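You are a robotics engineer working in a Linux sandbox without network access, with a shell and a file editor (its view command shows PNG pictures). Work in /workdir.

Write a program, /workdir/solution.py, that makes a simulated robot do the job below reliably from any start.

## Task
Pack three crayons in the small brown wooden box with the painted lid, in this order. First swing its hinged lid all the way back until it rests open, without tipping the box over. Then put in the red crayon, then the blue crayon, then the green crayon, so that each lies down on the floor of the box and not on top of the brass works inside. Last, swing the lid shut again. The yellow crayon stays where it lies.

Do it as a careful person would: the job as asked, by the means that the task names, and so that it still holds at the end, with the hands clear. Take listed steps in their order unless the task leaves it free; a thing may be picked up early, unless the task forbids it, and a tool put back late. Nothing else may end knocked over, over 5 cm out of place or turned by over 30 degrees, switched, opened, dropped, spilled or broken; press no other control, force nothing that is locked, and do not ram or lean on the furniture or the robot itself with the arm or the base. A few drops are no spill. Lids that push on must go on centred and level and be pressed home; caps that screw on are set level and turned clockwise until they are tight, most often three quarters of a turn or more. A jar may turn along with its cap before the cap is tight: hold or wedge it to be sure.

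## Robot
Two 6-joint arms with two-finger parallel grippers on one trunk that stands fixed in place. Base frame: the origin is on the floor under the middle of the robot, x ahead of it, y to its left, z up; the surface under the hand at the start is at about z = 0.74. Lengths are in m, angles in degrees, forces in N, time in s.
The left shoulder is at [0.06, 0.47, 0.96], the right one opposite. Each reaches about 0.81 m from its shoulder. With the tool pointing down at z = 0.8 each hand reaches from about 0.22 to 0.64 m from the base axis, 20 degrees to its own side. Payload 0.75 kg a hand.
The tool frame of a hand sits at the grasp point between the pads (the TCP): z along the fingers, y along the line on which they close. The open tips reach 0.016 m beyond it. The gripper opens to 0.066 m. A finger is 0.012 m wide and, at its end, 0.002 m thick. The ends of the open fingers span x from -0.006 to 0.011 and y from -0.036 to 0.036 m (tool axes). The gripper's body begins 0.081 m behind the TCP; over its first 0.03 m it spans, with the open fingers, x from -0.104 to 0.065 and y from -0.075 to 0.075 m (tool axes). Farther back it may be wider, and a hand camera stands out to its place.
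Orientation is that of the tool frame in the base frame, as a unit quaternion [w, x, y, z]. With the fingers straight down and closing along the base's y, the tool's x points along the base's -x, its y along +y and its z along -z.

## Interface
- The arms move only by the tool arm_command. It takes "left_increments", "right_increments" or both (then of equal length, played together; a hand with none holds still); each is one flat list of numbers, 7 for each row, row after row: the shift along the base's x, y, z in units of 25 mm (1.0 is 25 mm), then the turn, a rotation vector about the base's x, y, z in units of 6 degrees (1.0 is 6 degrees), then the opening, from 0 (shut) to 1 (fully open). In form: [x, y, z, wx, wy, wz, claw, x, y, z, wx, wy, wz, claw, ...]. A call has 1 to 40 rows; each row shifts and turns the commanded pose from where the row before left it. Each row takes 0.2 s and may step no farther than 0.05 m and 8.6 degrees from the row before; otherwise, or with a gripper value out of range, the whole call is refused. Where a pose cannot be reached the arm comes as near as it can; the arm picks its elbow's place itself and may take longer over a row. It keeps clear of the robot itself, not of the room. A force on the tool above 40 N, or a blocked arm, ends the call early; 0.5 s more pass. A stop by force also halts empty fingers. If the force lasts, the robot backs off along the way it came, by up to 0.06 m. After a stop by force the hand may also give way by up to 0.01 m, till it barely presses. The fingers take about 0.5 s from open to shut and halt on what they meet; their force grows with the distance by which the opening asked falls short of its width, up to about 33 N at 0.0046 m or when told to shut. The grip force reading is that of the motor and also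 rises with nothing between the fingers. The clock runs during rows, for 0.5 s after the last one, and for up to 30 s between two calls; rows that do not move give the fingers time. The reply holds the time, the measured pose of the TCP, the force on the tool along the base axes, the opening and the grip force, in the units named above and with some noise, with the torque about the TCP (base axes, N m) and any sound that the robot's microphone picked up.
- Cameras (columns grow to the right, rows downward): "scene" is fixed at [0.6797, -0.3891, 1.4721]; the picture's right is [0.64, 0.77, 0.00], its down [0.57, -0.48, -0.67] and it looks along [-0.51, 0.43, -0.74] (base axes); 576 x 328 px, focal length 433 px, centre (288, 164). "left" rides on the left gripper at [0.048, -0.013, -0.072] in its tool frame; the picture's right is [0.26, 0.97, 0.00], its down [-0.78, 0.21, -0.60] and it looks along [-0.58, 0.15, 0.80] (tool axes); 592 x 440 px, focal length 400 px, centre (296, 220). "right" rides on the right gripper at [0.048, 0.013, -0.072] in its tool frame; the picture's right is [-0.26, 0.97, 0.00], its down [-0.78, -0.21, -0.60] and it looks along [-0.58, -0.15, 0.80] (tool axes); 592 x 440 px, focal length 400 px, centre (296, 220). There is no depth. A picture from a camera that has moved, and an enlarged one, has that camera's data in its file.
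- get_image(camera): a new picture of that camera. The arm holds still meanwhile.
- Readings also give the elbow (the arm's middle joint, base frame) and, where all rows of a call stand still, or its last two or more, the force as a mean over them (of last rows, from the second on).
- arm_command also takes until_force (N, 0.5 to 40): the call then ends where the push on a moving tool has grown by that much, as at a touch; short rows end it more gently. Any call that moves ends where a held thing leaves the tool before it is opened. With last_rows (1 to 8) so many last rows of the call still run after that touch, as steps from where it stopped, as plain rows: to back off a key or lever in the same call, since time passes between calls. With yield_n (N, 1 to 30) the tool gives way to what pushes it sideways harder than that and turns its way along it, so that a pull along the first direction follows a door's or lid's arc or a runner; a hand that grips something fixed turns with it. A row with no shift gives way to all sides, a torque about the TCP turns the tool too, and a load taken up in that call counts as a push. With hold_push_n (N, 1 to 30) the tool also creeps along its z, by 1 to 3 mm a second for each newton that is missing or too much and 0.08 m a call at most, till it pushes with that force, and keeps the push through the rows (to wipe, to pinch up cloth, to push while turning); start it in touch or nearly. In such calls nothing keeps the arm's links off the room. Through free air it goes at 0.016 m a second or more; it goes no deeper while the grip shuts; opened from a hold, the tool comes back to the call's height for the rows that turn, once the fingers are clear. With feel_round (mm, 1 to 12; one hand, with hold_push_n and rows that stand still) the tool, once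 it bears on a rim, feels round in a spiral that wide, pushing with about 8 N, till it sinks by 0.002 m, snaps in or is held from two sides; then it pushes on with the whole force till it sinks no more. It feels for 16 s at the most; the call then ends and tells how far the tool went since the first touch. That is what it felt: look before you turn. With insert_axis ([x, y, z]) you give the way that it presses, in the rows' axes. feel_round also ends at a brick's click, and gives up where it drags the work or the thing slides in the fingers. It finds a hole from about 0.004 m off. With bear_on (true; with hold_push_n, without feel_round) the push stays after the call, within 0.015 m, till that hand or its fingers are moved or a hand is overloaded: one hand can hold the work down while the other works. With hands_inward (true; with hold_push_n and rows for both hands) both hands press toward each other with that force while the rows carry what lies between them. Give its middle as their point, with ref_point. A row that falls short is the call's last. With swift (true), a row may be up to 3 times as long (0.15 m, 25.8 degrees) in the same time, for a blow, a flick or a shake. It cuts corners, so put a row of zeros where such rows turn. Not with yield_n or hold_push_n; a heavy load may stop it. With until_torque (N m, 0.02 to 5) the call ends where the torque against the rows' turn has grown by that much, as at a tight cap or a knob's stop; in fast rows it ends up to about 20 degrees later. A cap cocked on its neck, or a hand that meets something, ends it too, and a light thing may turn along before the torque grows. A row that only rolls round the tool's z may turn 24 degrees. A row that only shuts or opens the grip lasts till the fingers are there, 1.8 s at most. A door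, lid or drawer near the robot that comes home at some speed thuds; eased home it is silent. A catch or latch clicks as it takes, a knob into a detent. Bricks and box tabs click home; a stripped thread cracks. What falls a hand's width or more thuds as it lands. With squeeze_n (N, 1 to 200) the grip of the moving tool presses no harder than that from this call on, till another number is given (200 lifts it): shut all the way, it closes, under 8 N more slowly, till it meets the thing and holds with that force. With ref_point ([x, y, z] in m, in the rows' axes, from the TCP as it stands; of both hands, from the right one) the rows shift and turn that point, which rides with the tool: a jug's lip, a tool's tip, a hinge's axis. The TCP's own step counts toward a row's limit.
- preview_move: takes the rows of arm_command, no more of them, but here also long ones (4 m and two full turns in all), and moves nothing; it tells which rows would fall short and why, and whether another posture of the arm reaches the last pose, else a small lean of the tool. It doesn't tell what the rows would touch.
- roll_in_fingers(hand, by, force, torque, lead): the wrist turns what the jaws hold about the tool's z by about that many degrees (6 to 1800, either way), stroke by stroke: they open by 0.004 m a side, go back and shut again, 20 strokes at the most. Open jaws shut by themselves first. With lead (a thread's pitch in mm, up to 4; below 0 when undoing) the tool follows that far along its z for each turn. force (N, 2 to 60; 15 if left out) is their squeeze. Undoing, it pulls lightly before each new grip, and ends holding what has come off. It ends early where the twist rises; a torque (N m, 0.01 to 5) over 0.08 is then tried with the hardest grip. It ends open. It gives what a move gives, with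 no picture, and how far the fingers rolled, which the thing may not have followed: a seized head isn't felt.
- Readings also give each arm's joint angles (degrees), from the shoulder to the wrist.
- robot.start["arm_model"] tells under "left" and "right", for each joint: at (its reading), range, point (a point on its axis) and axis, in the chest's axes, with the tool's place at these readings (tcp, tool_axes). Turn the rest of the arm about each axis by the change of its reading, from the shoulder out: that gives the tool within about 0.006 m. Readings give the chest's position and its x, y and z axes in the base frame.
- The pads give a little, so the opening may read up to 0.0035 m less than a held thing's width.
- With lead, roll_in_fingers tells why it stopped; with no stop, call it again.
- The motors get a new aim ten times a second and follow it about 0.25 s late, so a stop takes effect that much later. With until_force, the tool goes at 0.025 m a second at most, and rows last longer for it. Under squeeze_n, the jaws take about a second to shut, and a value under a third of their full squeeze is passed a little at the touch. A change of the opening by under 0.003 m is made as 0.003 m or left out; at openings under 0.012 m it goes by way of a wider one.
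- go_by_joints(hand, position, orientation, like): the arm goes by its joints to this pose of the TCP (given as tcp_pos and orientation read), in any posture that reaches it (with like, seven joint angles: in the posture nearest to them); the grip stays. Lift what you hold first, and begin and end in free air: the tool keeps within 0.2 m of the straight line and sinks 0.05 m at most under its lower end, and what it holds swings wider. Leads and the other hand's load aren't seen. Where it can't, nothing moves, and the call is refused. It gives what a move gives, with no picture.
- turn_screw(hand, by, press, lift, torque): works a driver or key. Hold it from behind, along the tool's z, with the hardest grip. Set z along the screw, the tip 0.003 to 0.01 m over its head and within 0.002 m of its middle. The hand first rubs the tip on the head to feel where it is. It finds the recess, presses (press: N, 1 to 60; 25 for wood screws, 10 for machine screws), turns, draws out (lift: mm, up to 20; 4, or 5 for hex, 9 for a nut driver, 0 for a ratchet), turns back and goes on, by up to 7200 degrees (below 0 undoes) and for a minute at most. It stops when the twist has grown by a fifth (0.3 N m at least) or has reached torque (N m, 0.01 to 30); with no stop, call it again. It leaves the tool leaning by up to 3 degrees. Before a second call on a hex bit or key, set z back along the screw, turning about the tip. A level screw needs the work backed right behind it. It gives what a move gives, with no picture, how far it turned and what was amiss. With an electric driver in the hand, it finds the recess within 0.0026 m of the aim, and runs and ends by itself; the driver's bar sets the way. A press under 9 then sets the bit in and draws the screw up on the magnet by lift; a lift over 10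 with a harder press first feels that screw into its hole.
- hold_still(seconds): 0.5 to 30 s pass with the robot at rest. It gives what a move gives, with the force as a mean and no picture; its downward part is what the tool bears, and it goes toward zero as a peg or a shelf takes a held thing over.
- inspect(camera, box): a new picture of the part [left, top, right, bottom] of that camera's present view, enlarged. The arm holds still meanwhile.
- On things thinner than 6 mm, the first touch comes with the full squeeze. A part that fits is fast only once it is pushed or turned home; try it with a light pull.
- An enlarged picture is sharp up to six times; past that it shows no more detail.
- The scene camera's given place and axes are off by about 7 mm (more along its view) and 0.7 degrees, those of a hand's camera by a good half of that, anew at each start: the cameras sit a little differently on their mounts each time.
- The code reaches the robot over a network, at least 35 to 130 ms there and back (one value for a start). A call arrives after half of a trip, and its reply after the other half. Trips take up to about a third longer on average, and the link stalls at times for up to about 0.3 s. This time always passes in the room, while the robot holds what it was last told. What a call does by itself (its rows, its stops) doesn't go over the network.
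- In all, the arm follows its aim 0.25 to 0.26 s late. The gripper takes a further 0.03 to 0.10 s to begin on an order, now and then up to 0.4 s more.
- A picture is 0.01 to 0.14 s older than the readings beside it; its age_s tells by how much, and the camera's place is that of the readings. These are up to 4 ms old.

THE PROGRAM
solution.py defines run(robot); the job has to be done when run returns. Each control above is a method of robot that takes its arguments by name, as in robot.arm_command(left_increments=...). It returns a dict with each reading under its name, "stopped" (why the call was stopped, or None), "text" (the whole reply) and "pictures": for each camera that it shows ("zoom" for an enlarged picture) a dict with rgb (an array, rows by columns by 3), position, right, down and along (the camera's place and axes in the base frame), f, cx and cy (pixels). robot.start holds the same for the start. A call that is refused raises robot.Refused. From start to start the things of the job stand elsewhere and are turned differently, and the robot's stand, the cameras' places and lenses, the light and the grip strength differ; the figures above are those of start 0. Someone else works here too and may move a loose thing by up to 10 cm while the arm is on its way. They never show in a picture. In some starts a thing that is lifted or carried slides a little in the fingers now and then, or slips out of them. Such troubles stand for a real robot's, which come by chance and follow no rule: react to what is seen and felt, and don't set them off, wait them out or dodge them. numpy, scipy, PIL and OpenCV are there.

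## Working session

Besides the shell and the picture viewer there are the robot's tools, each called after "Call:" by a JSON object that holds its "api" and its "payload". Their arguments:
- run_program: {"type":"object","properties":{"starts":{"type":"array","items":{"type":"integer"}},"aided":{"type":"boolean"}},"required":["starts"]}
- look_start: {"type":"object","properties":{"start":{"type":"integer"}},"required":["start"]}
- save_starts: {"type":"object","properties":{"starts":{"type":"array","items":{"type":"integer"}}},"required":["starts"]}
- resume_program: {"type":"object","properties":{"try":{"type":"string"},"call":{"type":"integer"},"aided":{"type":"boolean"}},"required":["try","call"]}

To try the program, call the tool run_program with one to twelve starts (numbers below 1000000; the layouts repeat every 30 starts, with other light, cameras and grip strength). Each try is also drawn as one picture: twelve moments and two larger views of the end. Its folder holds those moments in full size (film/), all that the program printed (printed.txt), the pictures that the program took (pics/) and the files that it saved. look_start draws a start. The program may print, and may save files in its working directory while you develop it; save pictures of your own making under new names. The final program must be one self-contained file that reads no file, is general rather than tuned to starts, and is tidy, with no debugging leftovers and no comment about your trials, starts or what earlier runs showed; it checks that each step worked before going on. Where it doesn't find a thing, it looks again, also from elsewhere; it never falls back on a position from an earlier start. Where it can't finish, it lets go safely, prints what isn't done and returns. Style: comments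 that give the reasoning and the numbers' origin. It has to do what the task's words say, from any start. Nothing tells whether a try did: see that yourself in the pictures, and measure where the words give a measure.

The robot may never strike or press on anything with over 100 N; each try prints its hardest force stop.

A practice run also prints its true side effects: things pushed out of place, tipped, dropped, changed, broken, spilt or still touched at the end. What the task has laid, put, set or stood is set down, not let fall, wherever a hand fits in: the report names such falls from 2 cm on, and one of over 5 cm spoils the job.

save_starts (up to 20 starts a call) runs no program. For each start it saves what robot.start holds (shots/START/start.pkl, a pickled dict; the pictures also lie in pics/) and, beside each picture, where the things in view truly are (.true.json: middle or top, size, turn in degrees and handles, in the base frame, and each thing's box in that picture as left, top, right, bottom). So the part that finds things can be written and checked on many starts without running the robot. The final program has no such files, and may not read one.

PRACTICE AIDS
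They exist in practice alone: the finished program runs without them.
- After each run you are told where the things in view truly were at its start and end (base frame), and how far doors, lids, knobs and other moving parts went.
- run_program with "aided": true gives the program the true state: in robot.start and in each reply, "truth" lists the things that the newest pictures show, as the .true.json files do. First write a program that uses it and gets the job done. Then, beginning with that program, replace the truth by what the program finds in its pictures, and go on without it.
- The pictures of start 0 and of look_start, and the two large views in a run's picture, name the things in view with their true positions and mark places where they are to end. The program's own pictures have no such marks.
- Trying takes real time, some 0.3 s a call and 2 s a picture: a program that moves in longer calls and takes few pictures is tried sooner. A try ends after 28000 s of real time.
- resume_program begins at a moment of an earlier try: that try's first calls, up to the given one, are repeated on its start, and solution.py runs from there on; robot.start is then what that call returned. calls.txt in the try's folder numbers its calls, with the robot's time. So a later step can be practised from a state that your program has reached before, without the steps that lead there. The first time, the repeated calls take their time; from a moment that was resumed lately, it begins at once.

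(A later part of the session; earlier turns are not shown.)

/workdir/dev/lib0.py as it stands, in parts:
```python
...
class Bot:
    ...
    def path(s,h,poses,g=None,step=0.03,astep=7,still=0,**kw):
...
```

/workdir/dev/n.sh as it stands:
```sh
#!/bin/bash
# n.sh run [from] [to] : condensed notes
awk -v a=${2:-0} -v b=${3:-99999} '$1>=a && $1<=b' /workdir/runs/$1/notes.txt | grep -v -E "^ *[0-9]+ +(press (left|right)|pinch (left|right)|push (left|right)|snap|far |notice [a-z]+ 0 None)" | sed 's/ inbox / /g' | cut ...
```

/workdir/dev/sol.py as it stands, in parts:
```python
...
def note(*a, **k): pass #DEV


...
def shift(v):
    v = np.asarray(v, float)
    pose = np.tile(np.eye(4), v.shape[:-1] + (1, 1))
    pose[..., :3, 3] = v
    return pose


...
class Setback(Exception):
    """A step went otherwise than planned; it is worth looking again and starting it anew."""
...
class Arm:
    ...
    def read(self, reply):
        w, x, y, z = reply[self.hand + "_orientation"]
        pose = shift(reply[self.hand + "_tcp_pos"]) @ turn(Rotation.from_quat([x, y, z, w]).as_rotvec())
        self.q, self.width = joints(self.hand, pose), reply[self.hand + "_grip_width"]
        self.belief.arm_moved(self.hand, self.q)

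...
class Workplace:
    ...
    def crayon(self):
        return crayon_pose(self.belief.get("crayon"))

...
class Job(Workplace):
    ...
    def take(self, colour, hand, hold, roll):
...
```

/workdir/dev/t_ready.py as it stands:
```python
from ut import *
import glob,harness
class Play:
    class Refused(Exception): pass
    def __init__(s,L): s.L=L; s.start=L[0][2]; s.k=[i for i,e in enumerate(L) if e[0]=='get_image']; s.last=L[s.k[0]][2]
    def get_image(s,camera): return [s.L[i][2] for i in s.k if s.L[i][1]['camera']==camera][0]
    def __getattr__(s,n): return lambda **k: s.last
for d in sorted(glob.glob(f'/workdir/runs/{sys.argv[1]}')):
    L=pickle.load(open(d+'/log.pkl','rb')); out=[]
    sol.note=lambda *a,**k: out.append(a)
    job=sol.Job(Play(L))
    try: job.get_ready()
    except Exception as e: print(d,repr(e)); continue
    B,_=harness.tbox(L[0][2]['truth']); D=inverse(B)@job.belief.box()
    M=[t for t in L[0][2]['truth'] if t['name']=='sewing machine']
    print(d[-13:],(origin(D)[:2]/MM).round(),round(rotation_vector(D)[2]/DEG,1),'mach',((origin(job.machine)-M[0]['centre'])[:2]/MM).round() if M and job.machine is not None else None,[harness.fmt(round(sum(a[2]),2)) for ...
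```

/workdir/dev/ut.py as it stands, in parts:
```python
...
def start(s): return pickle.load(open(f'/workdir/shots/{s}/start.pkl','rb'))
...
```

```bash
cd /workdir/dev; python - <<'EOF'
s=open('t_ready.py').read()
s=s.replace("s.last=L[s.k[0]][2]","s.last={k:v for e in L[:s.k[0]] for k,v in e[2].items()}")
s=s.replace("; out=[]\n","; out=[]\n    if len(L)<20: continue\n")
open('t_ready.py','w').write(s)
EOF
export OMP_NUM_THREADS=1; python t_ready.py '040*' > ../tmp/o1.txt 2>&1 & python t_ready.py '039*' > ../tmp/o2.txt 2>&1; wait; cat ../tmp/o1.txt ../tmp/o2.txt
```

```text
040_start1330 [ 2. -1.] 0.5 mach [ 10. -12.] ['2.44', '2.44'] ['0.927', '1', '1', '1']
040_start2534 [ 8. -4.] 0.5 mach [17. -3.] ['3.22', '3.23'] ['1', '0.97', '0.98', '1']
040_start2835 [-2. -4.] 0.8 mach [ 1. 14.] ['2.52', '2.5'] ['0.955', '0.925', '0.875', '0.406']
040_start3738 [ 2. -5.] 0.3 mach [3. 1.] ['3.54', '3.56'] ['0.874', '1', '0.986', '0.999']
040_start4039 [ 2. -1.] 0.2 mach [1. 6.] ['3.16', '3.14'] ['0.957', '0.802', '0.861', '0.964']
040_start4340 [-7. -3.] 0.1 mach [ -4. -13.] ['3.94', '3.96'] ['0.934', '0.95', '0.772', '1']
040_start4641 [-2. 12.] -0.2 mach [-6. -1.] ['3.53', '3.54'] ['0.943', '1', '0.788', '1']
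040_start4942 [13. -1.] -0.3 mach [ 1. 16.] ['2.28', '2.32'] ['1', '0.973', '0.439', '0.601']
040_start5243 [-11. -16.] -0.5 mach None ['0', '0', '0', '0', '3.7', '0'] ['0.885', '1', '0.767', '1']
040_start5544 [-2. -9.] -0.1 mach [ 6. -3.] ['3.87', '3.88'] ['1', '0.997', '0.884', '1']
040_start5845 [ 7. -7.] -1.2 mach [-2.  1.] ['3.54', '3.52'] ['1', '1', '1', '1']
040_start6146 [ 19. -11.] 1.3 mach [35.  3.] ['1.82', '3.74'] ['0.59', '0.816', '0.757', '0.888']
039_start1029 [-24. -15.] 2.9 mach None ['2.97', '1.12'] ['0.909', '0.999', '0.59', '0.861']
/039_start126 [-9. 11.] 1.0 mach None ['3.83', '3.83'] ['0.945', '1', '0.994', '0.864']
039_start1631 [14. -7.] 0.0 mach [10.  0.] ['3.65', '3.63'] ['1', '0.734', '0.832', '1']
039_start1932 [-5. -4.] -0.4 mach [5. 5.] ['3.53', '3.55'] ['1', '1', '0.983', '1']
039_start2233 [13. -6.] 0.8 mach [ 11. -15.] ['2.65', '2.64'] ['0.979', '1', '0.834', '1']
039_start2534 [ 8. -4.] 0.5 mach [18. -3.] ['3.23', '3.23'] ['1', '0.969', '0.981', '1']
039_start2835 [-3. -3.] 0.8 mach [ 1. 14.] ['2.52', '2.54'] ['0.952', '0.925', '0.874', '0.406']
039_start3136 [-1. -6.] -1.0 mach [0. 9.] ['3.14', '2.21'] ['1', '0.786', '0.889', '1']
039_start3437 [-4. -4.] 0.4 mach [ 5. -4.] ['3.07', '3.06'] ['0.991', '0.915', '0.955', '1']
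/039_start427 [ -4. -13.] 0.4 mach [12. 11.] ['3.1', '3.09'] ['0.974', '1', '0.922', '0.882']
/039_start728 [-8. -3.] -0.4 mach [-6.  7.] ['3.63', '3.62'] ['0.918', '1', '1', '1']
```

```bash
cd /workdir/dev; cat > inject.py <<'EOF'
"""Dev only: exercises the recovery paths by letting go of the crayon or by falsifying the belief."""
import harness,sol
from sol import *
def run(robot):
    rng=np.random.default_rng(int(abs(robot.start['left_tcp_pos'][0])*1e5)); done=set()
    def once(k):
        if k in done: return False
        done.add(k); sol.note('INJECT',k); return True
    def off(d): a=rng.uniform(0,6.28); return np.array([np.cos(a),np.sin(a)])*d
    def drop(arm):
        r=lambda o:[0,0,0,0,0,0,o]
        arm.read(arm.robot.arm_command(**{arm.hand+'_increments':r(.25)*3+r(0)*5}))
        raise Setback('it left the tool')
    J=sol.Job; take,app,hold,mot=J.take,J.approach_box,J.check_hold,J.measure_on_table
    def mot2(job,colour,hand=None):
        if colour=='blue' and once('blue moved early'): job.loose[colour]=shift([*off(.09),0])@job.loose[colour]
        r=mot(job,colour,hand)
        if r and colour=='red' and once('red moved'):
            job.belief.mean[job.belief.part['crayon']]+=[*off(.06),0,.4,0]; job.loose['red']=job.crayon()
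        return r
    def take2(job,colour,hand,*a):
        take(job,colour,hand,*a)
        if colour=='red' and once('red dropped'): drop(job.arms[hand])
    def hold2(job,hand):
        if job.carried==WHO and once(WHO+' dropped over box'): drop(job.arms[hand])
        return hold(job,hand)
    pl=J.plan_lid
    def pl2(job,goal):
        if job.surveyor and once(f'box moved {goal:.0f}'): job.belief.mean[job.belief.part['box']]+=[*(off(.07)*[.5,1]),rng.uniform(-.3,.3)]
        return pl(job,goal)
    WHO=['blue','green'][rng.integers(2)]
    J.take,J.check_hold,J.measure_on_table,J.plan_lid=take2,hold2,mot2,pl2
    harness.run(robot)
EOF
cat > ../solution.py <<'EOF'
import sys; sys.path.insert(0,'/workdir/dev')
from inject import run
EOF
```

```text
(no output)
```

Call:
{"api": "run_program", "payload": {"starts": [4340,3738,4039,4942,5544,5845], "aided": true}}

```text
start 4340: the program ran to its end; ended at 1504 s after 490 calls; force stops 1, the hardest at 40 N; side effects: none; picture: runs/041_start4340/film.png
truly, at the start (base frame, m): music box lid middle [0.449, 0.0, 0.816], turned to -0.0 degrees (shut 0.0, open 100.0); wax crayon middle [0.286, -0.232, 0.745], turned -166.0 degrees; music box middle [0.448, 0.001, 0.775], turned 52.0 degrees; wax crayon middle [0.288, 0.129, 0.745], turned 35.0 degrees; wax crayon middle [0.308, 0.029, 0.745], turned 3.0 degrees; sewing run button middle [0.555, -0.26, 0.93], slid to -0.0 (shut 0.0, open 0.003); sewing needle bar middle [0.604, -0.255, 0.875], slid to 0.0004 (shut 0.0, open 0.022); presser foot middle [0.621, -0.214, 0.858], slid to 0.0003 (shut 0.0, open 0.016); wax crayon middle [0.38, 0.27, 0.745], turned 90.0 degrees; music box crank middle [0.493, 0.088, 0.769], turned to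 -0.0 degrees (shut 0.0, open 360.0); sewing machine middle [0.602, -0.365, 0.876], turned -90.0 degrees; wool ball middle [0.533, 0.274, 0.764], turned 91.0 degrees; wool ball middle [0.532, 0.368, 0.767], turned 90.0 degrees; sewing machine switch middle [0.506, -0.515, 0.77], turned to -10.0 degrees (shut -10.0, open 10.0)
truly, at the end (base frame, m): music box lid middle [0.386, 0.047, 0.867], turned to 99.7 degrees (shut 0.0, open 100.0); wax crayon middle [0.409, 0.027, 0.765], turned 139.0 degrees; music box middle [0.44, 0.0, 0.775], turned 49.0 degrees; wax crayon middle [0.471, -0.025, 0.765], turned 139.0 degrees; wax crayon middle [0.398, -0.052, 0.782], turned 139.0 degrees; stitch dial middle [0.535, -0.515, 0.9], turned to 0.0 degrees (shut 0.0, open 180.0); sewing hand wheel middle [0.61, -0.584, 0.945], turned to 0.0 degrees (shut 0.0, open 360.0); sewing machine middle [0.602, -0.365, 0.876], turned -90.0 degrees; wax crayon middle [0.38, 0.27, 0.745], turned 90.0 degrees; sewing machine switch middle [0.506, -0.515, 0.77], turned to -10.0 degrees (shut -10.0, open 10.0); cotton reel middle [0.44, -0.65, 0.762], turned 90.0 degrees; cotton reel middle [0.49, -0.65, 0.762], turned 90.0 degrees; presser foot middle [0.621, -0.214, 0.858], slid to 0.0003 (shut 0.0, open 0.016)
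truly, parts that move: music box lid turns from 0 (shut) to 100 (open) degrees: -0 at the start, -0 to 100 on the way, 99.7 at the end; sewing run button slides from 0 (shut) to 3 (open) mm: -0 at the start, -0 to -0 on the way, -0 at the end; sewing needle bar slides from 0 (shut) to 22 (open) mm: 0.4 at the start, 0.4 to 0.4 on the way, 0.4 at the end; presser foot slides from 0 (shut) to 16 (open) mm: 0.3 at the start, 0.3 to 0.3 on the way, 0.3 at the end; music box crank turns from 0 (shut) to 360 (open) degrees: -0 at the start, -0.4 to 36.2 on the way, 30.4 at the end; sewing machine switch turns from -10 (shut) to 10 (open) degrees: -10 at the start, -10 to -10 on the way, -10 at the end; wool winder crank turns from 0 (shut) to 360 (open) degrees: 0 at the start, 0 to 0 on the way, 0 at the end; stitch dial turns from 0 (shut) to 180 (open) degrees: 0 at the start, 0 to 0 on the way, 0 at the end
Setback: the box has been moved
Setback: the red crayon is not where it was
Setback: it left the tool
Setback: stopped in row 2 (right hand): the force on the tool passed its limit at 40 N (the readings are from after the
Setback: it left the tool
Not done: pack the green crayon, shut the lid
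calls 491 cpu 310

start 3738: the program ran to its end; ended at 756 s after 292 calls; force stops 0; side effects: wax crayon n3 is still touched; picture: runs/041_start3738/film.png
truly, at the start (base frame, m): music box lid middle [0.428, -0.063, 0.816], turned to -0.0 degrees (shut 0.0, open 100.0); wax crayon middle [0.288, -0.198, 0.745], turned -145.0 degrees; music box middle [0.429, -0.064, 0.775], turned -116.0 degrees; wax crayon middle [0.301, 0.113, 0.745], turned -82.0 degrees; wax crayon middle [0.289, 0.036, 0.745], turned 140.0 degrees; sewing run button middle [0.455, -0.36, 0.93], slid to -0.0 (shut 0.0, open 0.003); presser foot middle [0.521, -0.314, 0.858], slid to 0.0003 (shut 0.0, open 0.016); music box crank middle [0.403, -0.158, 0.769], turned to -0.0 degrees (shut 0.0, open 360.0); sewing machine middle [0.502, -0.465, 0.876], turned -90.0 degrees; wax crayon middle [0.28, 0.17, 0.745], turned 90.0 degrees; wool ball middle [0.433, 0.174, 0.764], turned 91.0 degrees; stitch dial middle [0.435, -0.615, 0.9], turned to 0.0 degrees (shut 0.0, open 180.0); wool ball middle [0.68, -0.101, 0.767], turned 90.0 degrees; winder cone middle [0.58, 0.25, 0.825], turned to 0.0 degrees (shut 0.0, open 360.0)
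truly, at the end (base frame, m): music box lid middle [0.489, -0.088, 0.866], turned to 100.0 degrees (shut 0.0, open 100.0); wax crayon middle [0.461, -0.078, 0.765], turned 154.0 degrees; music box middle [0.425, -0.057, 0.775], turned -116.0 degrees; wax crayon middle [0.387, -0.042, 0.765], turned -26.0 degrees; wax crayon middle [0.31, 0.467, 1.076], turned 91.0 degrees; music box barrel middle [0.441, -0.064, 0.778], turned to 0.0 degrees (shut 0.0, open 360.0); music box crank middle [0.399, -0.151, 0.769], turned to 0.0 degrees (shut 0.0, open 360.0); sewing run button middle [0.455, -0.36, 0.93], slid to -0.0 (shut 0.0, open 0.003); wax crayon middle [0.28, 0.17, 0.745], turned 90.0 degrees; cotton patch middle [0.32, 0.45, 0.74], its own corners [[0.22, 0.55, 0.74], [0.22, 0.35, 0.74], [0.42, 0.35, 0.74], [0.42, 0.55, 0.74]], 100% lying open; wool ball middle [0.433, 0.174, 0.764], turned 91.0 degrees; presser foot middle [0.521, -0.314, 0.858], slid to 0.0003 (shut 0.0, open 0.016); wool ball middle [0.68, -0.101, 0.767], turned 90.0 degrees
truly, parts that move: music box lid turns from 0 (shut) to 100 (open) degrees: -0 at the start, -0 to 100 on the way, 100 at the end; sewing run button slides from 0 (shut) to 3 (open) mm: -0 at the start, -0 to -0 on the way, -0 at the end; presser foot slides from 0 (shut) to 16 (open) mm: 0.3 at the start, 0.3 to 0.3 on the way, 0.3 at the end; music box crank turns from 0 (shut) to 360 (open) degrees: -0 at the start, -0 to 0.3 on the way, 0 at the end; stitch dial turns from 0 (shut) to 180 (open) degrees: 0 at the start, 0 to 0 on the way, 0 at the end; winder cone turns from 0 (shut) to 360 (open) degrees: 0 at the start, 0 to 0 on the way, 0 at the end; lantern switch turns from -10 (shut) to 10 (open) degrees: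 -10 at the start, -10 to -10 on the way, -10 at the end; sewing machine switch turns from -10 (shut) to 10 (open) degrees: -10 at the start, -10 to -10 on the way, -10 at the end
kdir/dev/sol.py", line 2237, in run
    undone = Job(robot).do()
  File "/workdir/dev/sol.py", line 2230, in do
    while steps and self.persist(*steps[0][1:]):
                    ~~~~~~~~~~~~^^^^^^^^^^^^^^^
  File "/workdir/dev/sol.py", line 2208, in persist
    if attempt(*arguments):
       ~~~~~~~^^^^^^^^^^^^
  File "/workdir/dev/harness.py", line 58, in g
    def g(job,*a,**k): snap(job,name); return f(job,*a,**k)
                                              ~^^^^^^^^^^^^
  File "/workdir/dev/sol.py", line 1998, in pack
    self.locate_crayon(colour)
    ~~~~~~~~~~~~~~~~~~^^^^^^^^
  File "/workdir/dev/sol.py", line 1849, in locate_crayon
    for number, view in enumerate(self.views_of_table()):
                        ~~~~~~~~~^^^^^^^^^^^^^^^^^^^^^^^
  File "/workdir/dev/sol.py", line 1644, in views_of_table
    yield self.look_at(nearer_first(spot)[0], patch + spot, 0.33)
          ~~~~~~~~~~~~^^^^^^^^^^^^^^^^^^^^^^^^^^^^^^^^^^^^^^^^^^^
  File "/workdir/dev/sol.py", line 1634, in look_at
    return self.picture(hand)
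           ~~~~~~~~~~~~^^^^^^
  File "/workdir/dev/sol.py", line 1589, in picture
    return self.develop(self.robot.get_image(camera=camera)["pictures"][camera], camera)
           ~~~~~~~~~~~~^^^^^^^^^^^^^^^^^^^^^^^^^^^^^^^^^^^^^^^^^^^^^^^^^^^^^^^^^^^^^^^^^
  File "/workdir/dev/sol.py", line 1576, in develop
    self.belief.see_fingers(view)
    ~~~~~~~~~~~~~~~~~~~~~~~^^^^^^
  File "/workdir/dev/sol.py", line 909, in see_fingers
    return self.absorb(view, outline, 0.05 * MM, 0.6)
           ~~~~~~~~~~~^^^^^^^^^^^^^^^^^^^^^^^^^^^^^^^
  File "/workdir/dev/sol.py", line 901, in absorb
    mean, cov, share, count = fit_outline(view, outline, self.mean, self.cov, tolerance)
                              ~~~~~~~~~~~^^^^^^^^^^^^^^^^^^^^^^^^^^^^^^^^^^^^^^^^^^^^^^^
  File "/workdir/dev/sol.py", line 350, in fit_outline
    values, vectors = np.linalg.eigh(cov)
                      ~~~~~~~~~~~~~~^^^^^
    w, vt = gufunc(a, signature=signature)
            ~~~~~~^^^^^^^^^^^^^^^^^^^^^^^^
    raise LinAlgError("Eigenvalues did not converge")
numpy.linalg.LinAlgError: Eigenvalues did not converge
calls 293 cpu 205

start 4039: the program ran to its end; ended at 616 s after 206 calls; force stops 0; side effects: none; picture: runs/041_start4039/film.png
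truly, at the start (base frame, m): music box lid middle [0.499, -0.003, 0.816], turned to -0.0 degrees (shut 0.0, open 100.0); wax crayon middle [0.245, -0.131, 0.745], turned 147.0 degrees; music box middle [0.5, -0.004, 0.775], turned -147.0 degrees; wax crayon middle [0.228, 0.11, 0.745], turned -179.0 degrees; wax crayon middle [0.288, 0.063, 0.745], turned -178.0 degrees; sewing run button middle [0.505, -0.31, 0.93], slid to -0.0 (shut 0.0, open 0.003); music box crank middle [0.429, -0.072, 0.769], turned to -0.0 degrees (shut 0.0, open 360.0); wax crayon middle [0.33, 0.22, 0.745], turned 90.0 degrees; presser foot middle [0.571, -0.264, 0.858], slid to 0.0003 (shut 0.0, open 0.016); wool ball middle [0.483, 0.224, 0.764], turned 91.0 degrees; wool ball middle [0.482, 0.318, 0.767], turned 90.0 degrees; sewing machine middle [0.552, -0.415, 0.876], turned -90.0 degrees; winder cone middle [0.63, 0.3, 0.825], turned to 0.0 degrees (shut 0.0, open 360.0); wool winder crank middle [0.578, 0.355, 0.795], turned to 0.0 degrees (shut 0.0, open 360.0)
truly, at the end (base frame, m): music box lid middle [0.5, -0.005, 0.816], turned to -0.0 degrees (shut 0.0, open 100.0); wax crayon middle [0.48, 0.029, 0.765], turned 124.0 degrees; music box middle [0.501, -0.006, 0.775], turned -146.0 degrees; wax crayon middle [0.543, -0.027, 0.765], turned 124.0 degrees; wax crayon middle [0.446, -0.044, 0.765], turned 34.0 degrees; sewing run button middle [0.505, -0.31, 0.93], slid to -0.0 (shut 0.0, open 0.003); bobbin winder middle [0.56, -0.54, 1.014], slid to 0.0 (shut 0.0, open 0.02); stitch dial middle [0.485, -0.565, 0.9], turned to 0.0 degrees (shut 0.0, open 180.0); sewing machine middle [0.552, -0.415, 0.876], turned -90.0 degrees; sewing hand wheel middle [0.56, -0.634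, 0.945], turned to 0.0 degrees (shut 0.0, open 360.0); cotton patch middle [0.37, 0.5, 0.74], its own corners [[0.27, 0.6, 0.74], [0.27, 0.4, 0.74], [0.47, 0.4, 0.74], [0.47, 0.6, 0.74]], 100% lying open; sewing machine switch middle [0.456, -0.565, 0.77], turned to -10.0 degrees (shut -10.0, open 10.0); wool ball middle [0.482, 0.318, 0.767], turned 90.0 degrees; presser foot middle [0.571, -0.264, 0.858], slid to 0.0003 (shut 0.0, open 0.016); wax crayon middle [0.33, 0.22, 0.745], turned 90.0 degrees; wool winder crank middle [0.578, 0.355, 0.795], turned to 0.0 degrees (shut 0.0, open 360.0)
truly, parts that move: music box lid turns from 0 (shut) to 100 (open) degrees: -0 at the start, -0 to 100 on the way, -0 at the end; sewing run button slides from 0 (shut) to 3 (open) mm: -0 at the start, -0 to -0 on the way, -0 at the end; music box crank turns from 0 (shut) to 360 (open) degrees: -0 at the start, -0 to -0 on the way, -0 at the end; presser foot slides from 0 (shut) to 16 (open) mm: 0.3 at the start, 0.3 to 0.3 on the way, 0.3 at the end; winder cone turns from 0 (shut) to 360 (open) degrees: 0 at the start, 0 to 0 on the way, 0 at the end; wool winder crank turns from 0 (shut) to 360 (open) degrees: 0 at the start, 0 to 0 on the way, 0 at the end; lantern crank turns from 0 (shut) to 360 (open) degrees: -0 at the start, -0 to -0 on the way, -0 at the end; sewing machine switch turns from -10 (shut) to 10 (open) degrees: -10 at the start, -10 to -10 on the way, -10 at the end
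Setback: the box has been moved
Setback: the red crayon is not where it was
Setback: it left the tool
Setback: it left the tool
calls 207 cpu 162

start 4942: the program ran to its end; ended at 1082 s after 441 calls; force stops 0; side effects: none; picture: runs/041_start4942/film.png
truly, at the start (base frame, m): music box lid middle [0.428, 0.103, 0.816], turned to -0.0 degrees (shut 0.0, open 100.0); wax crayon middle [0.333, -0.116, 0.745], turned -38.0 degrees; music box middle [0.429, 0.103, 0.775], turned -102.0 degrees; wax crayon middle [0.301, 0.149, 0.745], turned 22.0 degrees; wax crayon middle [0.341, -0.033, 0.745], turned -68.0 degrees; sewing run button middle [0.505, -0.21, 0.93], slid to -0.0 (shut 0.0, open 0.003); music box crank middle [0.426, 0.005, 0.769], turned to -0.0 degrees (shut 0.0, open 360.0); presser foot middle [0.571, -0.164, 0.858], slid to 0.0003 (shut 0.0, open 0.016); wax crayon middle [0.33, 0.32, 0.745], turned 90.0 degrees; wool ball middle [0.483, 0.324, 0.764], turned 91.0 degrees; wool ball middle [0.482, 0.418, 0.767], turned 90.0 degrees; sewing machine middle [0.552, -0.315, 0.876], turned -90.0 degrees; winder cone middle [0.63, 0.4, 0.825], turned to 0.0 degrees (shut 0.0, open 360.0); wool winder crank middle [0.578, 0.455, 0.795], turned to 0.0 degrees (shut 0.0, open 360.0); wool winder middle [0.63, 0.345, 0.765], turned -90.0 degrees; bobbin winder middle [0.56, -0.44, 1.014], slid to 0.0 (shut 0.0, open 0.02)
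truly, at the end (base frame, m): music box lid middle [0.515, 0.105, 0.866], turned to 100.0 degrees (shut 0.0, open 100.0); wax crayon middle [0.406, 0.131, 0.765], turned 166.0 degrees; music box middle [0.446, 0.123, 0.775], turned -104.0 degrees; wax crayon middle [0.488, 0.12, 0.765], turned 165.0 degrees; wax crayon middle [0.46, 0.188, 0.783], turned -14.0 degrees; stitch dial middle [0.485, -0.465, 0.9], turned to 0.0 degrees (shut 0.0, open 180.0); bobbin winder middle [0.56, -0.44, 1.014], slid to 0.0 (shut 0.0, open 0.02); sewing hand wheel middle [0.56, -0.534, 0.945], turned to 0.0 degrees (shut 0.0, open 360.0); sewing run button middle [0.505, -0.21, 0.93], slid to -0.0 (shut 0.0, open 0.003); sewing machine middle [0.552, -0.315, 0.876], turned -90.0 degrees; sewing machine switch middle [0.456, -0.465, 0.77], turned to -10.0 degrees (shut -10.0, open 10.0); wool ball middle [0.482, 0.418, 0.767], turned 90.0 degrees; wool ball middle [0.483, 0.324, 0.764], turned 91.0 degrees; cotton reel middle [0.39, -0.6, 0.762], turned 90.0 degrees; sewing needle bar middle [0.554, -0.205, 0.875], slid to 0.0004 (shut 0.0, open 0.022); cotton reel middle [0.44, -0.6, 0.762], turned 90.0 degrees
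truly, parts that move: music box lid turns from 0 (shut) to 100 (open) degrees: -0 at the start, -0 to 100 on the way, 100 at the end; sewing run button slides from 0 (shut) to 3 (open) mm: -0 at the start, -0 to -0 on the way, -0 at the end; music box crank turns from 0 (shut) to 360 (open) degrees: -0 at the start, -1.9 to 4.3 on the way, 1.8 at the end; presser foot slides from 0 (shut) to 16 (open) mm: 0.3 at the start, 0.3 to 0.3 on the way, 0.3 at the end; winder cone turns from 0 (shut) to 360 (open) degrees: 0 at the start, 0 to 0 on the way, 0 at the end; wool winder crank turns from 0 (shut) to 360 (open) degrees: 0 at the start, 0 to 0 on the way, 0 at the end; bobbin winder slides from 0 (shut) to 20 (open) mm: 0 at the start, 0 to 0 on the way, 0 at the end; stitch dial turns from 0 (shut) to 180 (open) degrees: 0 at the start, 0 to 0 on the way, 0 at the end
Setback: the box has been moved
Setback: the red crayon is not where it was
Setback: it left the tool
Setback: it left the tool
Not done: pack the green crayon, shut the lid
calls 442 cpu 212

start 5544: the program ran to its end; ended at 718 s after 246 calls; force stops 0; side effects: none; picture: runs/041_start5544/film.png
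truly, at the start (base frame, m): music box lid middle [0.496, 0.048, 0.816], turned to -0.0 degrees (shut 0.0, open 100.0); wax crayon middle [0.302, -0.24, 0.745], turned 53.0 degrees; music box middle [0.497, 0.047, 0.775], turned -139.0 degrees; wax crayon middle [0.34, 0.246, 0.745], turned 109.0 degrees; wax crayon middle [0.311, 0.111, 0.745], turned 175.0 degrees; sewing run button middle [0.505, -0.21, 0.93], slid to -0.0 (shut 0.0, open 0.003); wax crayon middle [0.33, 0.32, 0.745], turned 90.0 degrees; wool ball middle [0.483, 0.324, 0.764], turned 91.0 degrees; wool ball middle [0.482, 0.418, 0.767], turned 90.0 degrees; music box crank middle [0.436, -0.029, 0.769], turned to -0.0 degrees (shut 0.0, open 360.0); presser foot middle [0.571, -0.164, 0.858], slid to 0.0003 (shut 0.0, open 0.016); winder cone middle [0.63, 0.4, 0.825], turned to 0.0 degrees (shut 0.0, open 360.0); wool winder crank middle [0.578, 0.455, 0.795], turned to 0.0 degrees (shut 0.0, open 360.0); wool winder middle [0.63, 0.345, 0.765], turned -90.0 degrees; sewing machine middle [0.552, -0.315, 0.876], turned -90.0 degrees
truly, at the end (base frame, m): music box lid middle [0.498, 0.045, 0.816], turned to -0.0 degrees (shut 0.0, open 100.0); wax crayon middle [0.484, 0.086, 0.765], turned 130.0 degrees; music box middle [0.498, 0.044, 0.775], turned -139.0 degrees; wax crayon middle [0.526, 0.013, 0.765], turned 131.0 degrees; wax crayon middle [0.447, 0.002, 0.765], turned 41.0 degrees; stitch dial middle [0.485, -0.465, 0.9], turned to 0.0 degrees (shut 0.0, open 180.0); bobbin winder middle [0.56, -0.44, 1.014], slid to 0.0 (shut 0.0, open 0.02); sewing hand wheel middle [0.56, -0.534, 0.945], turned to 0.0 degrees (shut 0.0, open 360.0); sewing machine middle [0.552, -0.315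, 0.876], turned -90.0 degrees; sewing machine switch middle [0.456, -0.465, 0.77], turned to -10.0 degrees (shut -10.0, open 10.0); wax crayon middle [0.33, 0.32, 0.745], turned 90.0 degrees; cotton reel middle [0.39, -0.6, 0.762], turned 90.0 degrees; cotton reel middle [0.44, -0.6, 0.762], turned 90.0 degrees; cotton reel middle [0.49, -0.6, 0.762], turned 90.0 degrees; presser foot middle [0.571, -0.164, 0.858], slid to 0.0003 (shut 0.0, open 0.016); cotton reel middle [0.54, -0.6, 0.762], turned 90.0 degrees
truly, parts that move: music box lid turns from 0 (shut) to 100 (open) degrees: -0 at the start, -0 to 100 on the way, -0 at the end; sewing run button slides from 0 (shut) to 3 (open) mm: -0 at the start, -0 to -0 on the way, -0 at the end; music box crank turns from 0 (shut) to 360 (open) degrees: -0 at the start, -0 to -0 on the way, -0 at the end; presser foot slides from 0 (shut) to 16 (open) mm: 0.3 at the start, 0.3 to 0.3 on the way, 0.3 at the end; winder cone turns from 0 (shut) to 360 (open) degrees: 0 at the start, 0 to 0 on the way, 0 at the end; wool winder crank turns from 0 (shut) to 360 (open) degrees: 0 at the start, 0 to 0 on the way, 0 at the end; stitch dial turns from 0 (shut) to 180 (open) degrees: 0 at the start, 0 to 0 on the way, 0 at the end; bobbin winder slides from 0 (shut) to 20 (open) mm: 0 at the start, 0 to 0 on the way, 0 at the end
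Setback: the box has been moved
Setback: the red crayon is not where it was
Setback: it left the tool
Setback: the red crayon has slid in the fingers
Setback: it left the tool
calls 247 cpu 177

start 5845: the program ran to its end; ended at 799 s after 275 calls; force stops 0; side effects: none; picture: runs/041_start5845/film.png
truly, at the start (base frame, m): music box lid middle [0.569, 0.063, 0.816], turned to -0.0 degrees (shut 0.0, open 100.0); wax crayon middle [0.383, -0.16, 0.745], turned -87.0 degrees; music box middle [0.568, 0.062, 0.775], turned 143.0 degrees; wax crayon middle [0.29, 0.229, 0.745], turned -29.0 degrees; wax crayon middle [0.365, 0.156, 0.745], turned 5.0 degrees; sewing run button middle [0.555, -0.16, 0.93], slid to -0.0 (shut 0.0, open 0.003); sewing needle bar middle [0.604, -0.155, 0.875], slid to 0.0004 (shut 0.0, open 0.022); presser foot middle [0.621, -0.114, 0.858], slid to 0.0003 (shut 0.0, open 0.016); music box crank middle [0.48, 0.106, 0.769], turned to -0.0 degrees (shut 0.0, open 360.0); sewing machine middle [0.603, -0.265, 0.876], turned -90.0 degrees; wax crayon middle [0.38, 0.37, 0.745], turned 90.0 degrees; bobbin winder middle [0.61, -0.39, 1.014], slid to 0.0 (shut 0.0, open 0.02); stitch dial middle [0.535, -0.415, 0.9], turned to 0.0 degrees (shut 0.0, open 180.0); wool ball middle [0.533, 0.374, 0.764], turned 91.0 degrees
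truly, at the end (base frame, m): music box lid middle [0.566, 0.062, 0.816], turned to -0.0 degrees (shut 0.0, open 100.0); wax crayon middle [0.544, 0.028, 0.765], turned 58.0 degrees; music box middle [0.565, 0.061, 0.775], turned 145.0 degrees; stitch dial middle [0.535, -0.415, 0.9], turned to 0.0 degrees (shut 0.0, open 180.0); bobbin winder middle [0.61, -0.39, 1.014], slid to 0.0 (shut 0.0, open 0.02); sewing hand wheel middle [0.61, -0.483, 0.945], turned to 0.0 degrees (shut 0.0, open 360.0); cotton reel middle [0.44, -0.55, 0.762], turned 90.0 degrees; sewing machine switch middle [0.506, -0.415, 0.77], turned to -10.0 degrees (shut -10.0, open 10.0); wool ball middle [0.533, 0.374, 0.764], turned 91.0 degrees; cotton reel middle [0.49, -0.55, 0.762], turned 90.0 degrees; sewing machine middle [0.603, -0.265, 0.876], turned -90.0 degrees; cotton reel middle [0.54, -0.55, 0.762], turned 90.0 degrees
truly, parts that move: music box lid turns from 0 (shut) to 100 (open) degrees: -0 at the start, -0 to 100 on the way, -0 at the end; sewing run button slides from 0 (shut) to 3 (open) mm: -0 at the start, -0 to -0 on the way, -0 at the end; sewing needle bar slides from 0 (shut) to 22 (open) mm: 0.4 at the start, 0.4 to 0.4 on the way, 0.4 at the end; presser foot slides from 0 (shut) to 16 (open) mm: 0.3 at the start, 0.3 to 0.3 on the way, 0.3 at the end; music box crank turns from 0 (shut) to 360 (open) degrees: -0 at the start, -0.1 to -0 on the way, -0.1 at the end; bobbin winder slides from 0 (shut) to 20 (open) mm: 0 at the start, 0 to 0 on the way, 0 at the end; stitch dial turns from 0 (shut) to 180 (open) degrees: 0 at the start, 0 to 0 on the way, 0 at the end; wool winder crank turns from 0 (shut) to 360 (open) degrees: 0 at the start, 0 to 0 on the way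, 0 at the end
Setback: the box has been moved
Setback: the red crayon is not where it was
Setback: it left the tool
Setback: it left the tool
Setback: the box has been moved
calls 276 cpu 210
```

```bash
cd /workdir; F='track scene|machine|notice|track [a-z]+ 1 |  tip|press 20'; W=150 dev/n.sh 041_start3738 150 300 | grep -vE "$F" | head -50; echo; W=150 dev/n.sh 041_start4942 150 300 | grep -vE 'track scene|machine|notice|track [a-z]+ 1 |press 20' | head -70
```

```text
150 grip 0.0095 miss [-0.2 -0.1 -1.2] 0.2 F [0.9 -0.3 0.9]
151 entry 0.37 [-0.494 45.8 -0.57 47]
155 INJECT green dropped over box
156 ## Setback: it left the tool
162 in box green 1 [-65 1.1 44.4 -89.4 22.6] err [1.9 -1.7 0.4] yaw 26 dip 23/55 true [-63 2 44] z [20 68]
177 in box green 1 [-64.8 -1.3 47 -91 25.9] err [-0.2 -3 3] yaw 114 dip 26/100 true [-65 -0 44] z [20 69]
196 in box green 0.0909 [64 -1.7 25.8 -89.7 0.2] err [-63.5 -38.6 0.8] yaw -90 dip 0/0 true [3 42 25] z [20 31]
202 on table green 0 [-448 -358 5 -55 -0] err [19.4 39.3 -91] yaw -28 dip -0/134
206 on table green 0 [-265 -381 5 -61.4 -0] err [32.3 66 -136] yaw -3 dip -0/130
215 in box green 0 [-3.1 30.4 25 -179 -0] err [-6.1 9.4 0] yaw -179 dip -0/0 true [3 42 25] z [20 31]
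226 on table green 0 [-90.3 -239 5 156 -0] err [-30 -43 0] yaw -140 dip -0/0
226 ## Setback: the green crayon is nowhere to be seen
231 in box green 0.473 [-64.9 -40.8 75.6 -8.5 -55.2] err [31.6 59.6 50.6] yaw 172 dip -55/0 true [3 -41 25] z [20 31]
231 direct green 4.16 left far end [-0.871 -20.1 -35] 10.3
233 relay 0.665 left left [-0.0398 -9.53 6.12] 0.691 [0.351 0.0937 0.745 -2.57 -0]
236 hover 0 [-64.9 -40.8 75.6 -8.5 -55.2] err [-0.4 -37.4 -19.4] yaw -21 dip -55/128 true [-98 -54 95] z [58 132]
236 ## Setback: the green crayon is not where it was
242 track right 2 1.23 box [425 -55 -116] lid 100.5 /[100] err [-2 -1.3] -0.1
251 track left 2 1.27 box [427 -60 -116] lid 100.3 /[100] err [1.7 3.5] 0.2
266 in box green 0 [-0.5 30 25 -179 -0.3] err [-7.2 4.3 0] yaw -179 dip -0/0 true [3 42 25] z [20 31]
278 ## Setback: the green crayon is nowhere to be seen
285 on table green 0 [-482 -224 5 105 -0] err [29.1 25 -86] yaw 162 dip -0/139
289 on table green 0 [-293 -247 5 -86 -0] err [52.8 25.9 -96] yaw -20 dip -0/140

150 hover 1 [148 -68.7 5.1 122 0] err [-6.3 -2.1 0.1] yaw -1 dip 0/0 true [146 -70 5] z [0 11]
152 down miss [0.8 -1 0.5] 0.5 F [-7.8 17.5 6]
153 grip 0.0091 miss [0.9 -0.4 0.4] 0.7 F [7.5 -14.6 -0.5]
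154 entry 0.387 [0.0558 45.9 -0.62 47]
158 INJECT green dropped over box
159 ## Setback: it left the tool
165 in box green 0.999 [-64.8 8.8 49.1 -89.9 32.5] err [-5.6 -2.2 -0.9] yaw 89 dip 33/90 true [-66 10 50] z [20 80]
172   tip [-54.4 -6.76 37.9]
173   tip [-61 -8.63 43.5]
178 in box green 1 [-65.3 8.4 49.6 -91.3 34.5] err [-5.1 -3.5 -0.4] yaw 89 dip 34/90 true [-67 10 50] z [20 80]
188   tip [-65.8 10.8 57.4]
189   tip [-68.2 8.41 55.3]
189   tip [-68.2 8.41 55.3]
190   tip [-67.7 9.23 55]
191   tip [-67.6 9.48 55]
197 in box green 1 [-63.8 9 48.9 -91 34.1] err [-5.4 -1.6 -1.1] yaw 89 dip 34/90 true [-64 10 50] z [20 80]
206   tip [-55.3 -3.1 38]
207   tip [-60.8 -5.12 43.6]
212 in box green 1 [-65.6 3.5 43.4 -91 25.1] err [-5.1 -2.8 -1.6] yaw 88 dip 25/90 true [-67 4 45] z [20 69]
220   tip [-68.7 6.58 51.6]
220   tip [-68.7 6.58 51.6]
221   tip [-68.7 6.9 50.3]
222   tip [-69 6.88 49.3]
223   tip [-68.8 6.92 48.8]
224   tip [-68.7 7.06 48.7]
230 in box green 1 [-65.8 2.2 42.5 -91.5 22.8] err [-5.3 -1.9 -0.5] yaw 85 dip 23/89 true [-67 2 43] z [20 65]
239   tip [-54.8 -4.7 36.2]
240   tip [-61.7 -7.25 41.2]
245 in box green 1 [-65.5 2.3 44.4 -91.3 23.4] err [-5 -2 0.4] yaw 88 dip 23/90 true [-66 2 44] z [21 66]
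254   tip [-67.8 7.29 52]
254   tip [-67.8 7.29 52]
255   tip [-68.1 7.47 50.3]
256   tip [-68.2 7.67 49.4]
257   tip [-68.1 7.79 49]
258   tip [-68.1 7.88 48.8]
264 in box green 1 [-65.7 0.7 42.1 -91.2 21.5] err [-5.6 -2.4 0.1] yaw 85 dip 21/89 true [-68 1 42] z [20 64]
272   tip [-53.8 -5.62 36.9]
273   tip [-59.4 -7.18 43.1]
278 in box green 1 [-65.5 0.1 45.7 -91.6 25.8] err [-5.1 -2.2 2.7] yaw 88 dip 26/90 true [-66 0 43] z [21 65]
288   tip [-67.9 6.49 51.1]
288   tip [-67.9 6.49 51.1]
289   tip [-68.2 7.58 49.7]
290   tip [-68.3 7.85 48.9]
291   tip [-68.1 8.18 48.7]
297 in box green 1 [-65.9 -0.1 41.8 -91.2 21.6] err [-5 -1.6 -0.2] yaw 85 dip 22/89 true [-67 -0 42] z [20 63]
```

```bash
cd /workdir; W=150 dev/n.sh 041_start4340 60 330 | grep -vE 'track scene|machine|notice|track [a-z]+ 1 |press 20|hover|down|grip' | head -70
```

```text
 61 relay 0.711 right right [-0.636 -9.36 -13.1] -11 [0.343 -0.139 0.745 2.48 -0]
 64 ## Setback: the red crayon is not where it was
 68 on table red 1 [-283 -14.9 5 -128 0] err [-0.5 0.5 0] yaw 0 dip 0/0
 68 direct red 0.397 right rear [-0.261 5.61 -35] -2.1
 75 INJECT red dropped
 76 ## Setback: it left the tool
 82 on table red 0.963 [-282 -15.6 5 -128 -0] err [-0.1 -3.3 0] yaw 0 dip -0/0
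 82 direct red 0.392 right rear [-0.202 5.91 -35] -1.79
 90 entry 0.343 [-0.372 41.1 -30.6 47.1]
 95 hold [-0.2 -0.1 -0.3 -0.1 0.3] [7.1 25.9 131 176 40.9] err [0.6 -1.5 -1.4] yaw -21 dip 41/50 true [8 25 132] z [97 168]
 97 hold [-0.1 -0 0.4 0.1 -0.9] [-2.3 31.9 86.1 176 42.1] err [0.1 -1.3 -1.9] yaw -22 dip 42/50 true [-1 31 88] z [53 124]
 98   in 0 miss [0.2 -0.3 -1] 0.3 F [3.6 3.8 3.6]
 98 inserted box [448 0 52] lid 100.2 /[100] err [0.3 -2] 0.2 [-13.4 37.6 54.3 176 41.1] err [-0.2 -1.5 -1.7] yaw -21 dip 41/50 true [-12 36 56] z [21
107 in box red 1 [-0.6 40.4 27.4 -180 -1.6] err [1.3 -2.9 2.4] yaw 1 dip -2/0 true [1 41 25] z [20 31]
107 ## Done: pack the red crayon
107 INJECT blue moved early
110 on table blue 0.829 [4.9 204 5 74 0] err [1.4 0.2 0] yaw 1 dip 0/0
110 direct blue 1.29 right front [1 7.55 -35] -11.9
114 on table blue 0.716 [3.7 205 5 72.7 0] err [-0.1 -0.1 0] yaw -0 dip 0/0
120 ## Setback: stopped in row 2 (right hand): the force on the tool passed its limit at 40 N (the readings are from after the stop); the commanded po
126 on table blue 0.79 [10 205 5 72.5 0] err [1.2 1.7 0] yaw -0 dip 0/0
126 direct blue 1.36 right front [0.743 7.56 -34.8] -13.1
128 relay 1.12 right right [0.621 9.24 -29.5] -13.4 [0.315 -0.172 0.745 -1.36 -0]
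132 on table blue 0.79 [8.1 205 5 72.2 0] err [-0.2 0.5 0] yaw -1 dip 0/0
139 entry 0.621 [0.654 45.7 -5.35 47.7]
145 hold [-4.4 -0.7 9.8 -0.5 -17.5] [18.8 -30.8 126 177 63.4] err [0.7 -2.5 3] yaw -8 dip 63/63 true [21 -30 123] z [80 166]
147 hold [0.2 -0.2 0.6 0 -0.9] [-0.1 -37.1 89.3 180 46.7] err [2.1 -1.3 2.3] yaw -4 dip 47/46 true [1 -36 87] z [50 123]
151   in 0 miss [2.8 3.8 15.9] 2.0 F [18.2 17 4.2]
152   in -0.0025 miss [-1.1 1.8 1.4] 0.2 F [18.8 20.5 -2.8]
152 inserted box [448 0 52] lid 100.4 /[100] err [0.4 -1.6] 0.3 [-10 -42.1 57.9 -180 45.9] err [2.8 -0.3 1.9] yaw -3 dip 46/44 true [-11 -41 56] z [20
161 in box blue 1 [1.1 -41.1 28.3 180 0.8] err [1.2 -2 3.3] yaw -0 dip 1/0 true [3 -41 25] z [20 31]
161 ## Done: pack the blue crayon
164 on table green 1 [-64.7 129 5 40.1 0] err [-1.7 -0.4 0] yaw -1 dip 0/0 true [-63 126 5] z [0 11]
164 direct green 1.48 right far end [0.589 4.36 -35] -18.9
166 relay 0.739 right right [-0.836 -9.69 -3.31] -6.37 [0.34 -0.147 0.745 2.34 -0]
168 on table green 1 [-63.3 129 5 40.8 -0] err [-0.9 0.7 0] yaw -0 dip -0/0 true [-63 126 5] z [0 11]
179 laid miss [0.4 -0 -0.8] 0.4 F [-4.8 -3.8 6.9]
184 on table green 1 [-182 -6.1 5 82.3 -0] err [0.2 -0.1 0] yaw 1 dip -0/0 true [-181 -8 5] z [0 11]
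184 direct green 0.418 right far end [-1 9.18 -35] 0.0171
191 entry 0.421 [0.0936 46.9 0.221 47]
195 INJECT green dropped over box
196 ## Setback: it left the tool
202 in box green 1 [-65.4 6.5 48.9 -90.1 33.4] err [1.7 -0.5 -0.1] yaw 90 dip 33/90 true [-65 7 49] z [20 79]
211   tip [-65.5 7.59 55.1]
212   tip [-67.7 8.04 54.7]
212   tip [-67.7 8.04 54.7]
213   tip [-69 7.8 48.9]
214   tip [-68.4 6.91 47.6]
215   tip [-68 5.89 46.9]
216   tip [-67.7 4.78 46.3]
217   tip [-67.3 4.12 46]
218   tip [-67.1 3.14 45.7]
219   tip [-66.8 2.57 45.1]
220   tip [-66.6 1.93 45.1]
226 in box green 1 [-66.2 -3.6 42.4 -90.3 21.4] err [1.9 -1.1 1.4] yaw 84 dip 21/88 true [-67 -3 41] z [20 62]
233   tip [-53 -3.13 38.1]
234   tip [-61.8 -3.21 45.5]
239 in box green 1 [-66 -4 43.4 -89.8 22.3] err [2.3 -0.5 1.4] yaw 91 dip 22/90 true [-67 -4 42] z [20 64]
247   tip [-67.2 8.25 50.9]
247   tip [-67.2 8.25 50.9]
248   tip [-67.3 8.73 49.1]
249   tip [-66.5 8.57 48.3]
250   tip [-65.7 6.79 47.6]
251   tip [-65.3 4.89 46.9]
252   tip [-65 3.79 46.4]
253   tip [-64.5 2.89 46.1]
259 in box green 1 [-66.3 -3.7 41.9 -90.2 20.6] err [1.6 -1.2 0.9] yaw 84 dip 21/88 true [-67 -4 41] z [20 62]
268   tip [-53.6 -3.26 37.7]
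269   tip [-60.9 -4.06 45.6]
274 in box green 1 [-66 -3.8 43.3 -90 22.3] err [1.6 -1 1.3] yaw 90 dip 22/90 true [-67 -4 42] z [21 64]
```

```bash
cd /workdir; sed -n 60,150p src/p2_edges.py; sed -n 40,80p dev/replay.py; python - <<'EOF'
import sys; sys.path.insert(0,'dev')
import pickle,numpy as np,sol
S=pickle.load(open('runs/041_start3738/states.pkl','rb'))
for k,d in S.items():
    c=d['belief'].cov; print(k,np.isfinite(c).all(),np.abs(c-c.T).max(),np.linalg.eigvalsh(c).min(),np.abs(c[c!=0]).min())
EOF
```

```text
    """How well each place along each outward normal looks like that kind of edge."""
    spots = uv[:, None] + normals[:, None] * offsets[:, None]
    inner = sample(view.rgb, spots - 1.25 * normals[:, None])
    outer = sample(view.rgb, spots + 1.25 * normals[:, None])
    # Scaled so that a step counts about the same in shade as in full light.
    step = (outer - inner) / np.sqrt((inner + outer).mean(-1, keepdims=True) + 20)
    red, green, blue = np.moveaxis(step, -1, 0)
    # A shadow keeps the ratio of green to red, so this step ignores it.
    yellower = 2.5 * (green - red * (inner + outer + 10)[..., 1] / (inner + outer + 15)[..., 0])
    purer = 12 * (inner / (inner.sum(-1, keepdims=True) + 15) - outer / (outer.sum(-1, keepdims=True) + 15))
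    strength = np.choose(kinds[:, None], [
        np.maximum(red, green),                    # fingers are darker than all else
        yellower,
        np.maximum(green, 1.3 * (green - blue)),   # the lacquer is dark, or in glare less yellow
        -yellower,
        -0.5 * blue,
        -0.3 * (red + green + blue),
        *np.moveaxis(purer, -1, 0)])
    return np.maximum(strength, 0), view.shows(spots)


def fit_outline(view, outline, mean, cov, tolerance=0.3 * MM):
    """Bayesian fit of a shape's parameters to the edges in a picture.

    outline(x) samples the visible edges and returns place (the samples' places in
    the camera frame as a function of the parameters), their outward normals in the
    picture, their kinds and their weights. The result is the new mean and covariance,
    the share of samples that met an edge, and the number of those.
    """
    rng = np.random.default_rng(0)
    values, vectors = np.linalg.eigh(cov)
    root = vectors * np.sqrt(np.maximum(values, 0))
    identity = np.eye(len(mean))

    def linearise(z):
        place, normals, kinds, weights = outline(mean + root @ z)
        local = place(mean + root @ z)
        uv = view.pixels(local)
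        slope = np.stack([((view.pixels(place(mean + root @ (z + 1e-3 * e))) - uv) * normals).sum(1)
                          for e in identity], axis=1) / 1e-3
        noise = 0.3 ** 2 + (tolerance * view.f / local[:, 2]) ** 2
        return uv, normals, kinds, slope, weights / noise

    def search(z, spread):
        """Particle search, from blurred edges to sharp ones; gives a few distinct optima."""
        uv, normals, kinds, slope, _ = linearise(z)
        if len(uv) < 12:
            return []
        sigma = spread * np.median(length(slope))
        reach = int(np.clip(4 * sigma, 6, 110))
        strength, _ = edge_strength(view, uv, normals, kinds, np.arange(-reach, reach + 1.0))
        strength = strength / (strength + 0.7)
        basis = np.linalg.svd(slope, full_matrices=False)[2][:7]
        crowd = spread * 1.2 * rng.normal(size=(3000, len(basis))) @ basis
        blur = max(sigma / 3, 1.0)
        while True:
            bell = np.exp(-0.5 * (np.arange(-int(3 * blur), int(3 * blur) + 1) / blur) ** 2)
            wide = np.exp(ndimage.grey_dilation(np.log(strength + 0.02), structure=np.log(bell)[None]))
            index = np.clip(np.rint(crowd @ slope.T).astype(int) + reach, 0, 2 * reach)
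            score = wide[np.arange(len(uv)), index].mean(1) - 0.002 * ((z + crowd) ** 2).sum(1)
            crowd = crowd[np.argsort(-score)[:60]]
            if blur <= 1.0:
                break
            blur = max(blur * 0.6, 1.0)
            seen = slope @ basis.T
            leeway = np.linalg.inv(seen.T @ seen / len(uv) / (0.6 * blur) ** 2
                                   + np.eye(len(basis)) / (0.5 * spread) ** 2)
            steps = rng.normal(size=(1440, len(basis))) @ np.linalg.cholesky(leeway).T @ basis
            crowd = np.vstack([crowd, np.repeat(crowd, 24, axis=0) + steps])
        return [z + crowd[0]]

    def polish(z):
        """Robust Gauss-Newton steps onto the nearest strong edges."""
        for width in (2.5, 1.5, 1.0, 1.0):
            uv, normals, kinds, slope, weights = linearise(z)
            if len(uv) < 12:
                return mean, cov, 0.0, 0
            offsets = np.arange(-3 * width, 3 * width + 0.1, 0.2)
            strength, shown = edge_strength(view, uv, normals, kinds, offsets)
            peak = (strength == ndimage.maximum_filter1d(strength, 9, axis=1)) & shown
            peak[:, [0, -1]] = False
            merit = strength * peak * np.exp(-0.5 * (offsets / (1.5 * width)) ** 2)
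            miss, found = offsets[merit.argmax(1)], merit.max(1) > 0.35
            step = np.zeros_like(z)
            for _ in range(4):
                w = weights * found / (1 + ((miss - slope @ step) / width) ** 2) ** 2
                information = identity + slope.T @ (slope * w[:, None])
                step = np.linalg.solve(information, slope.T @ (w * miss) - z)
            z = z + step
        met = found & (np.abs(miss - slope @ step) < 1.5)
        return mean + root @ z, root @ np.linalg.inv(information) @ root.T, met.mean(), met.sum()
    return r
sol.fit_outline=f2
os.chdir('/workdir/tmp')
try: harness.run(P)
except End: pass
if ims: tile([i for _,i in ims.values()],int(sys.argv[2]),float(sys.argv[3]))
9 True 1.3552527156068805e-20 0.0 1.8387397146704293e-20
13 True 3.808260130855334e-18 -3.0899305443658505e-20 9.086799751317378e-28
16 True 6.566199407115336e-18 -5.686085649785602e-20 2.340533849718854e-25
21 True 1.1921988732604277e-19 -4.343512364837386e-21 4.922198609869655e-24
36 True 1.3552527156068805e-20 -4.831335436718714e-19 4.201092924173643e-24
50 True 1.3552527156068805e-20 2.9878209974154887e-19 2.3578285936306073e-24
55 True 2.9180285032910647e-19 5.381765854731175e-19 1.690324173932634e-24
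61 True 1.5966571055743561e-18 7.534563877639319e-11 1.3248939830832015e-24
77 True 1.673684164215294e-19 6.181208544406343e-11 8.79959454595077e-25
89 True 2.1366406094489726e-19 5.8053171822607006e-11 3.1850518822835543e-25
101 True 6.776263578034403e-21 5.8055196965184295e-11 2.439724540346374e-24
106 True 2.1451109389215156e-19 5.08023235314535e-11 2.7911473939981278e-24
124 True 5.692061405548898e-19 5.092830899313373e-11 3.836007916738442e-14
137 True 1.3552527156068805e-20 5.0928373075074276e-11 3.0590102810271296e-14
142 True 1.6940658945086007e-19 5.092838067613289e-11 1.259224426721395e-14
151 True 3.587184531621962e-19 5.0928380676898847e-11 1.9408824572268336e-14
157 True 8.999725064576941e-21 5.0928380694881146e-11 7.286054397778529e-14
173 True 6.776263578034403e-21 5.09283807174482e-11 3.27275496067065e-23
191 True 6.776263578034403e-21 5.0928380720791816e-11 1.1003616502688808e-23
227 True 7.623296525288703e-21 3.535544157307914e-11 4.7514715688655296e-17
237 True 2.710505431213761e-20 3.535668480287822e-11 1.838739714522876e-20
279 True 1.3552527156068805e-20 2.461162771265068e-11 3.8557319051290155e-24
```

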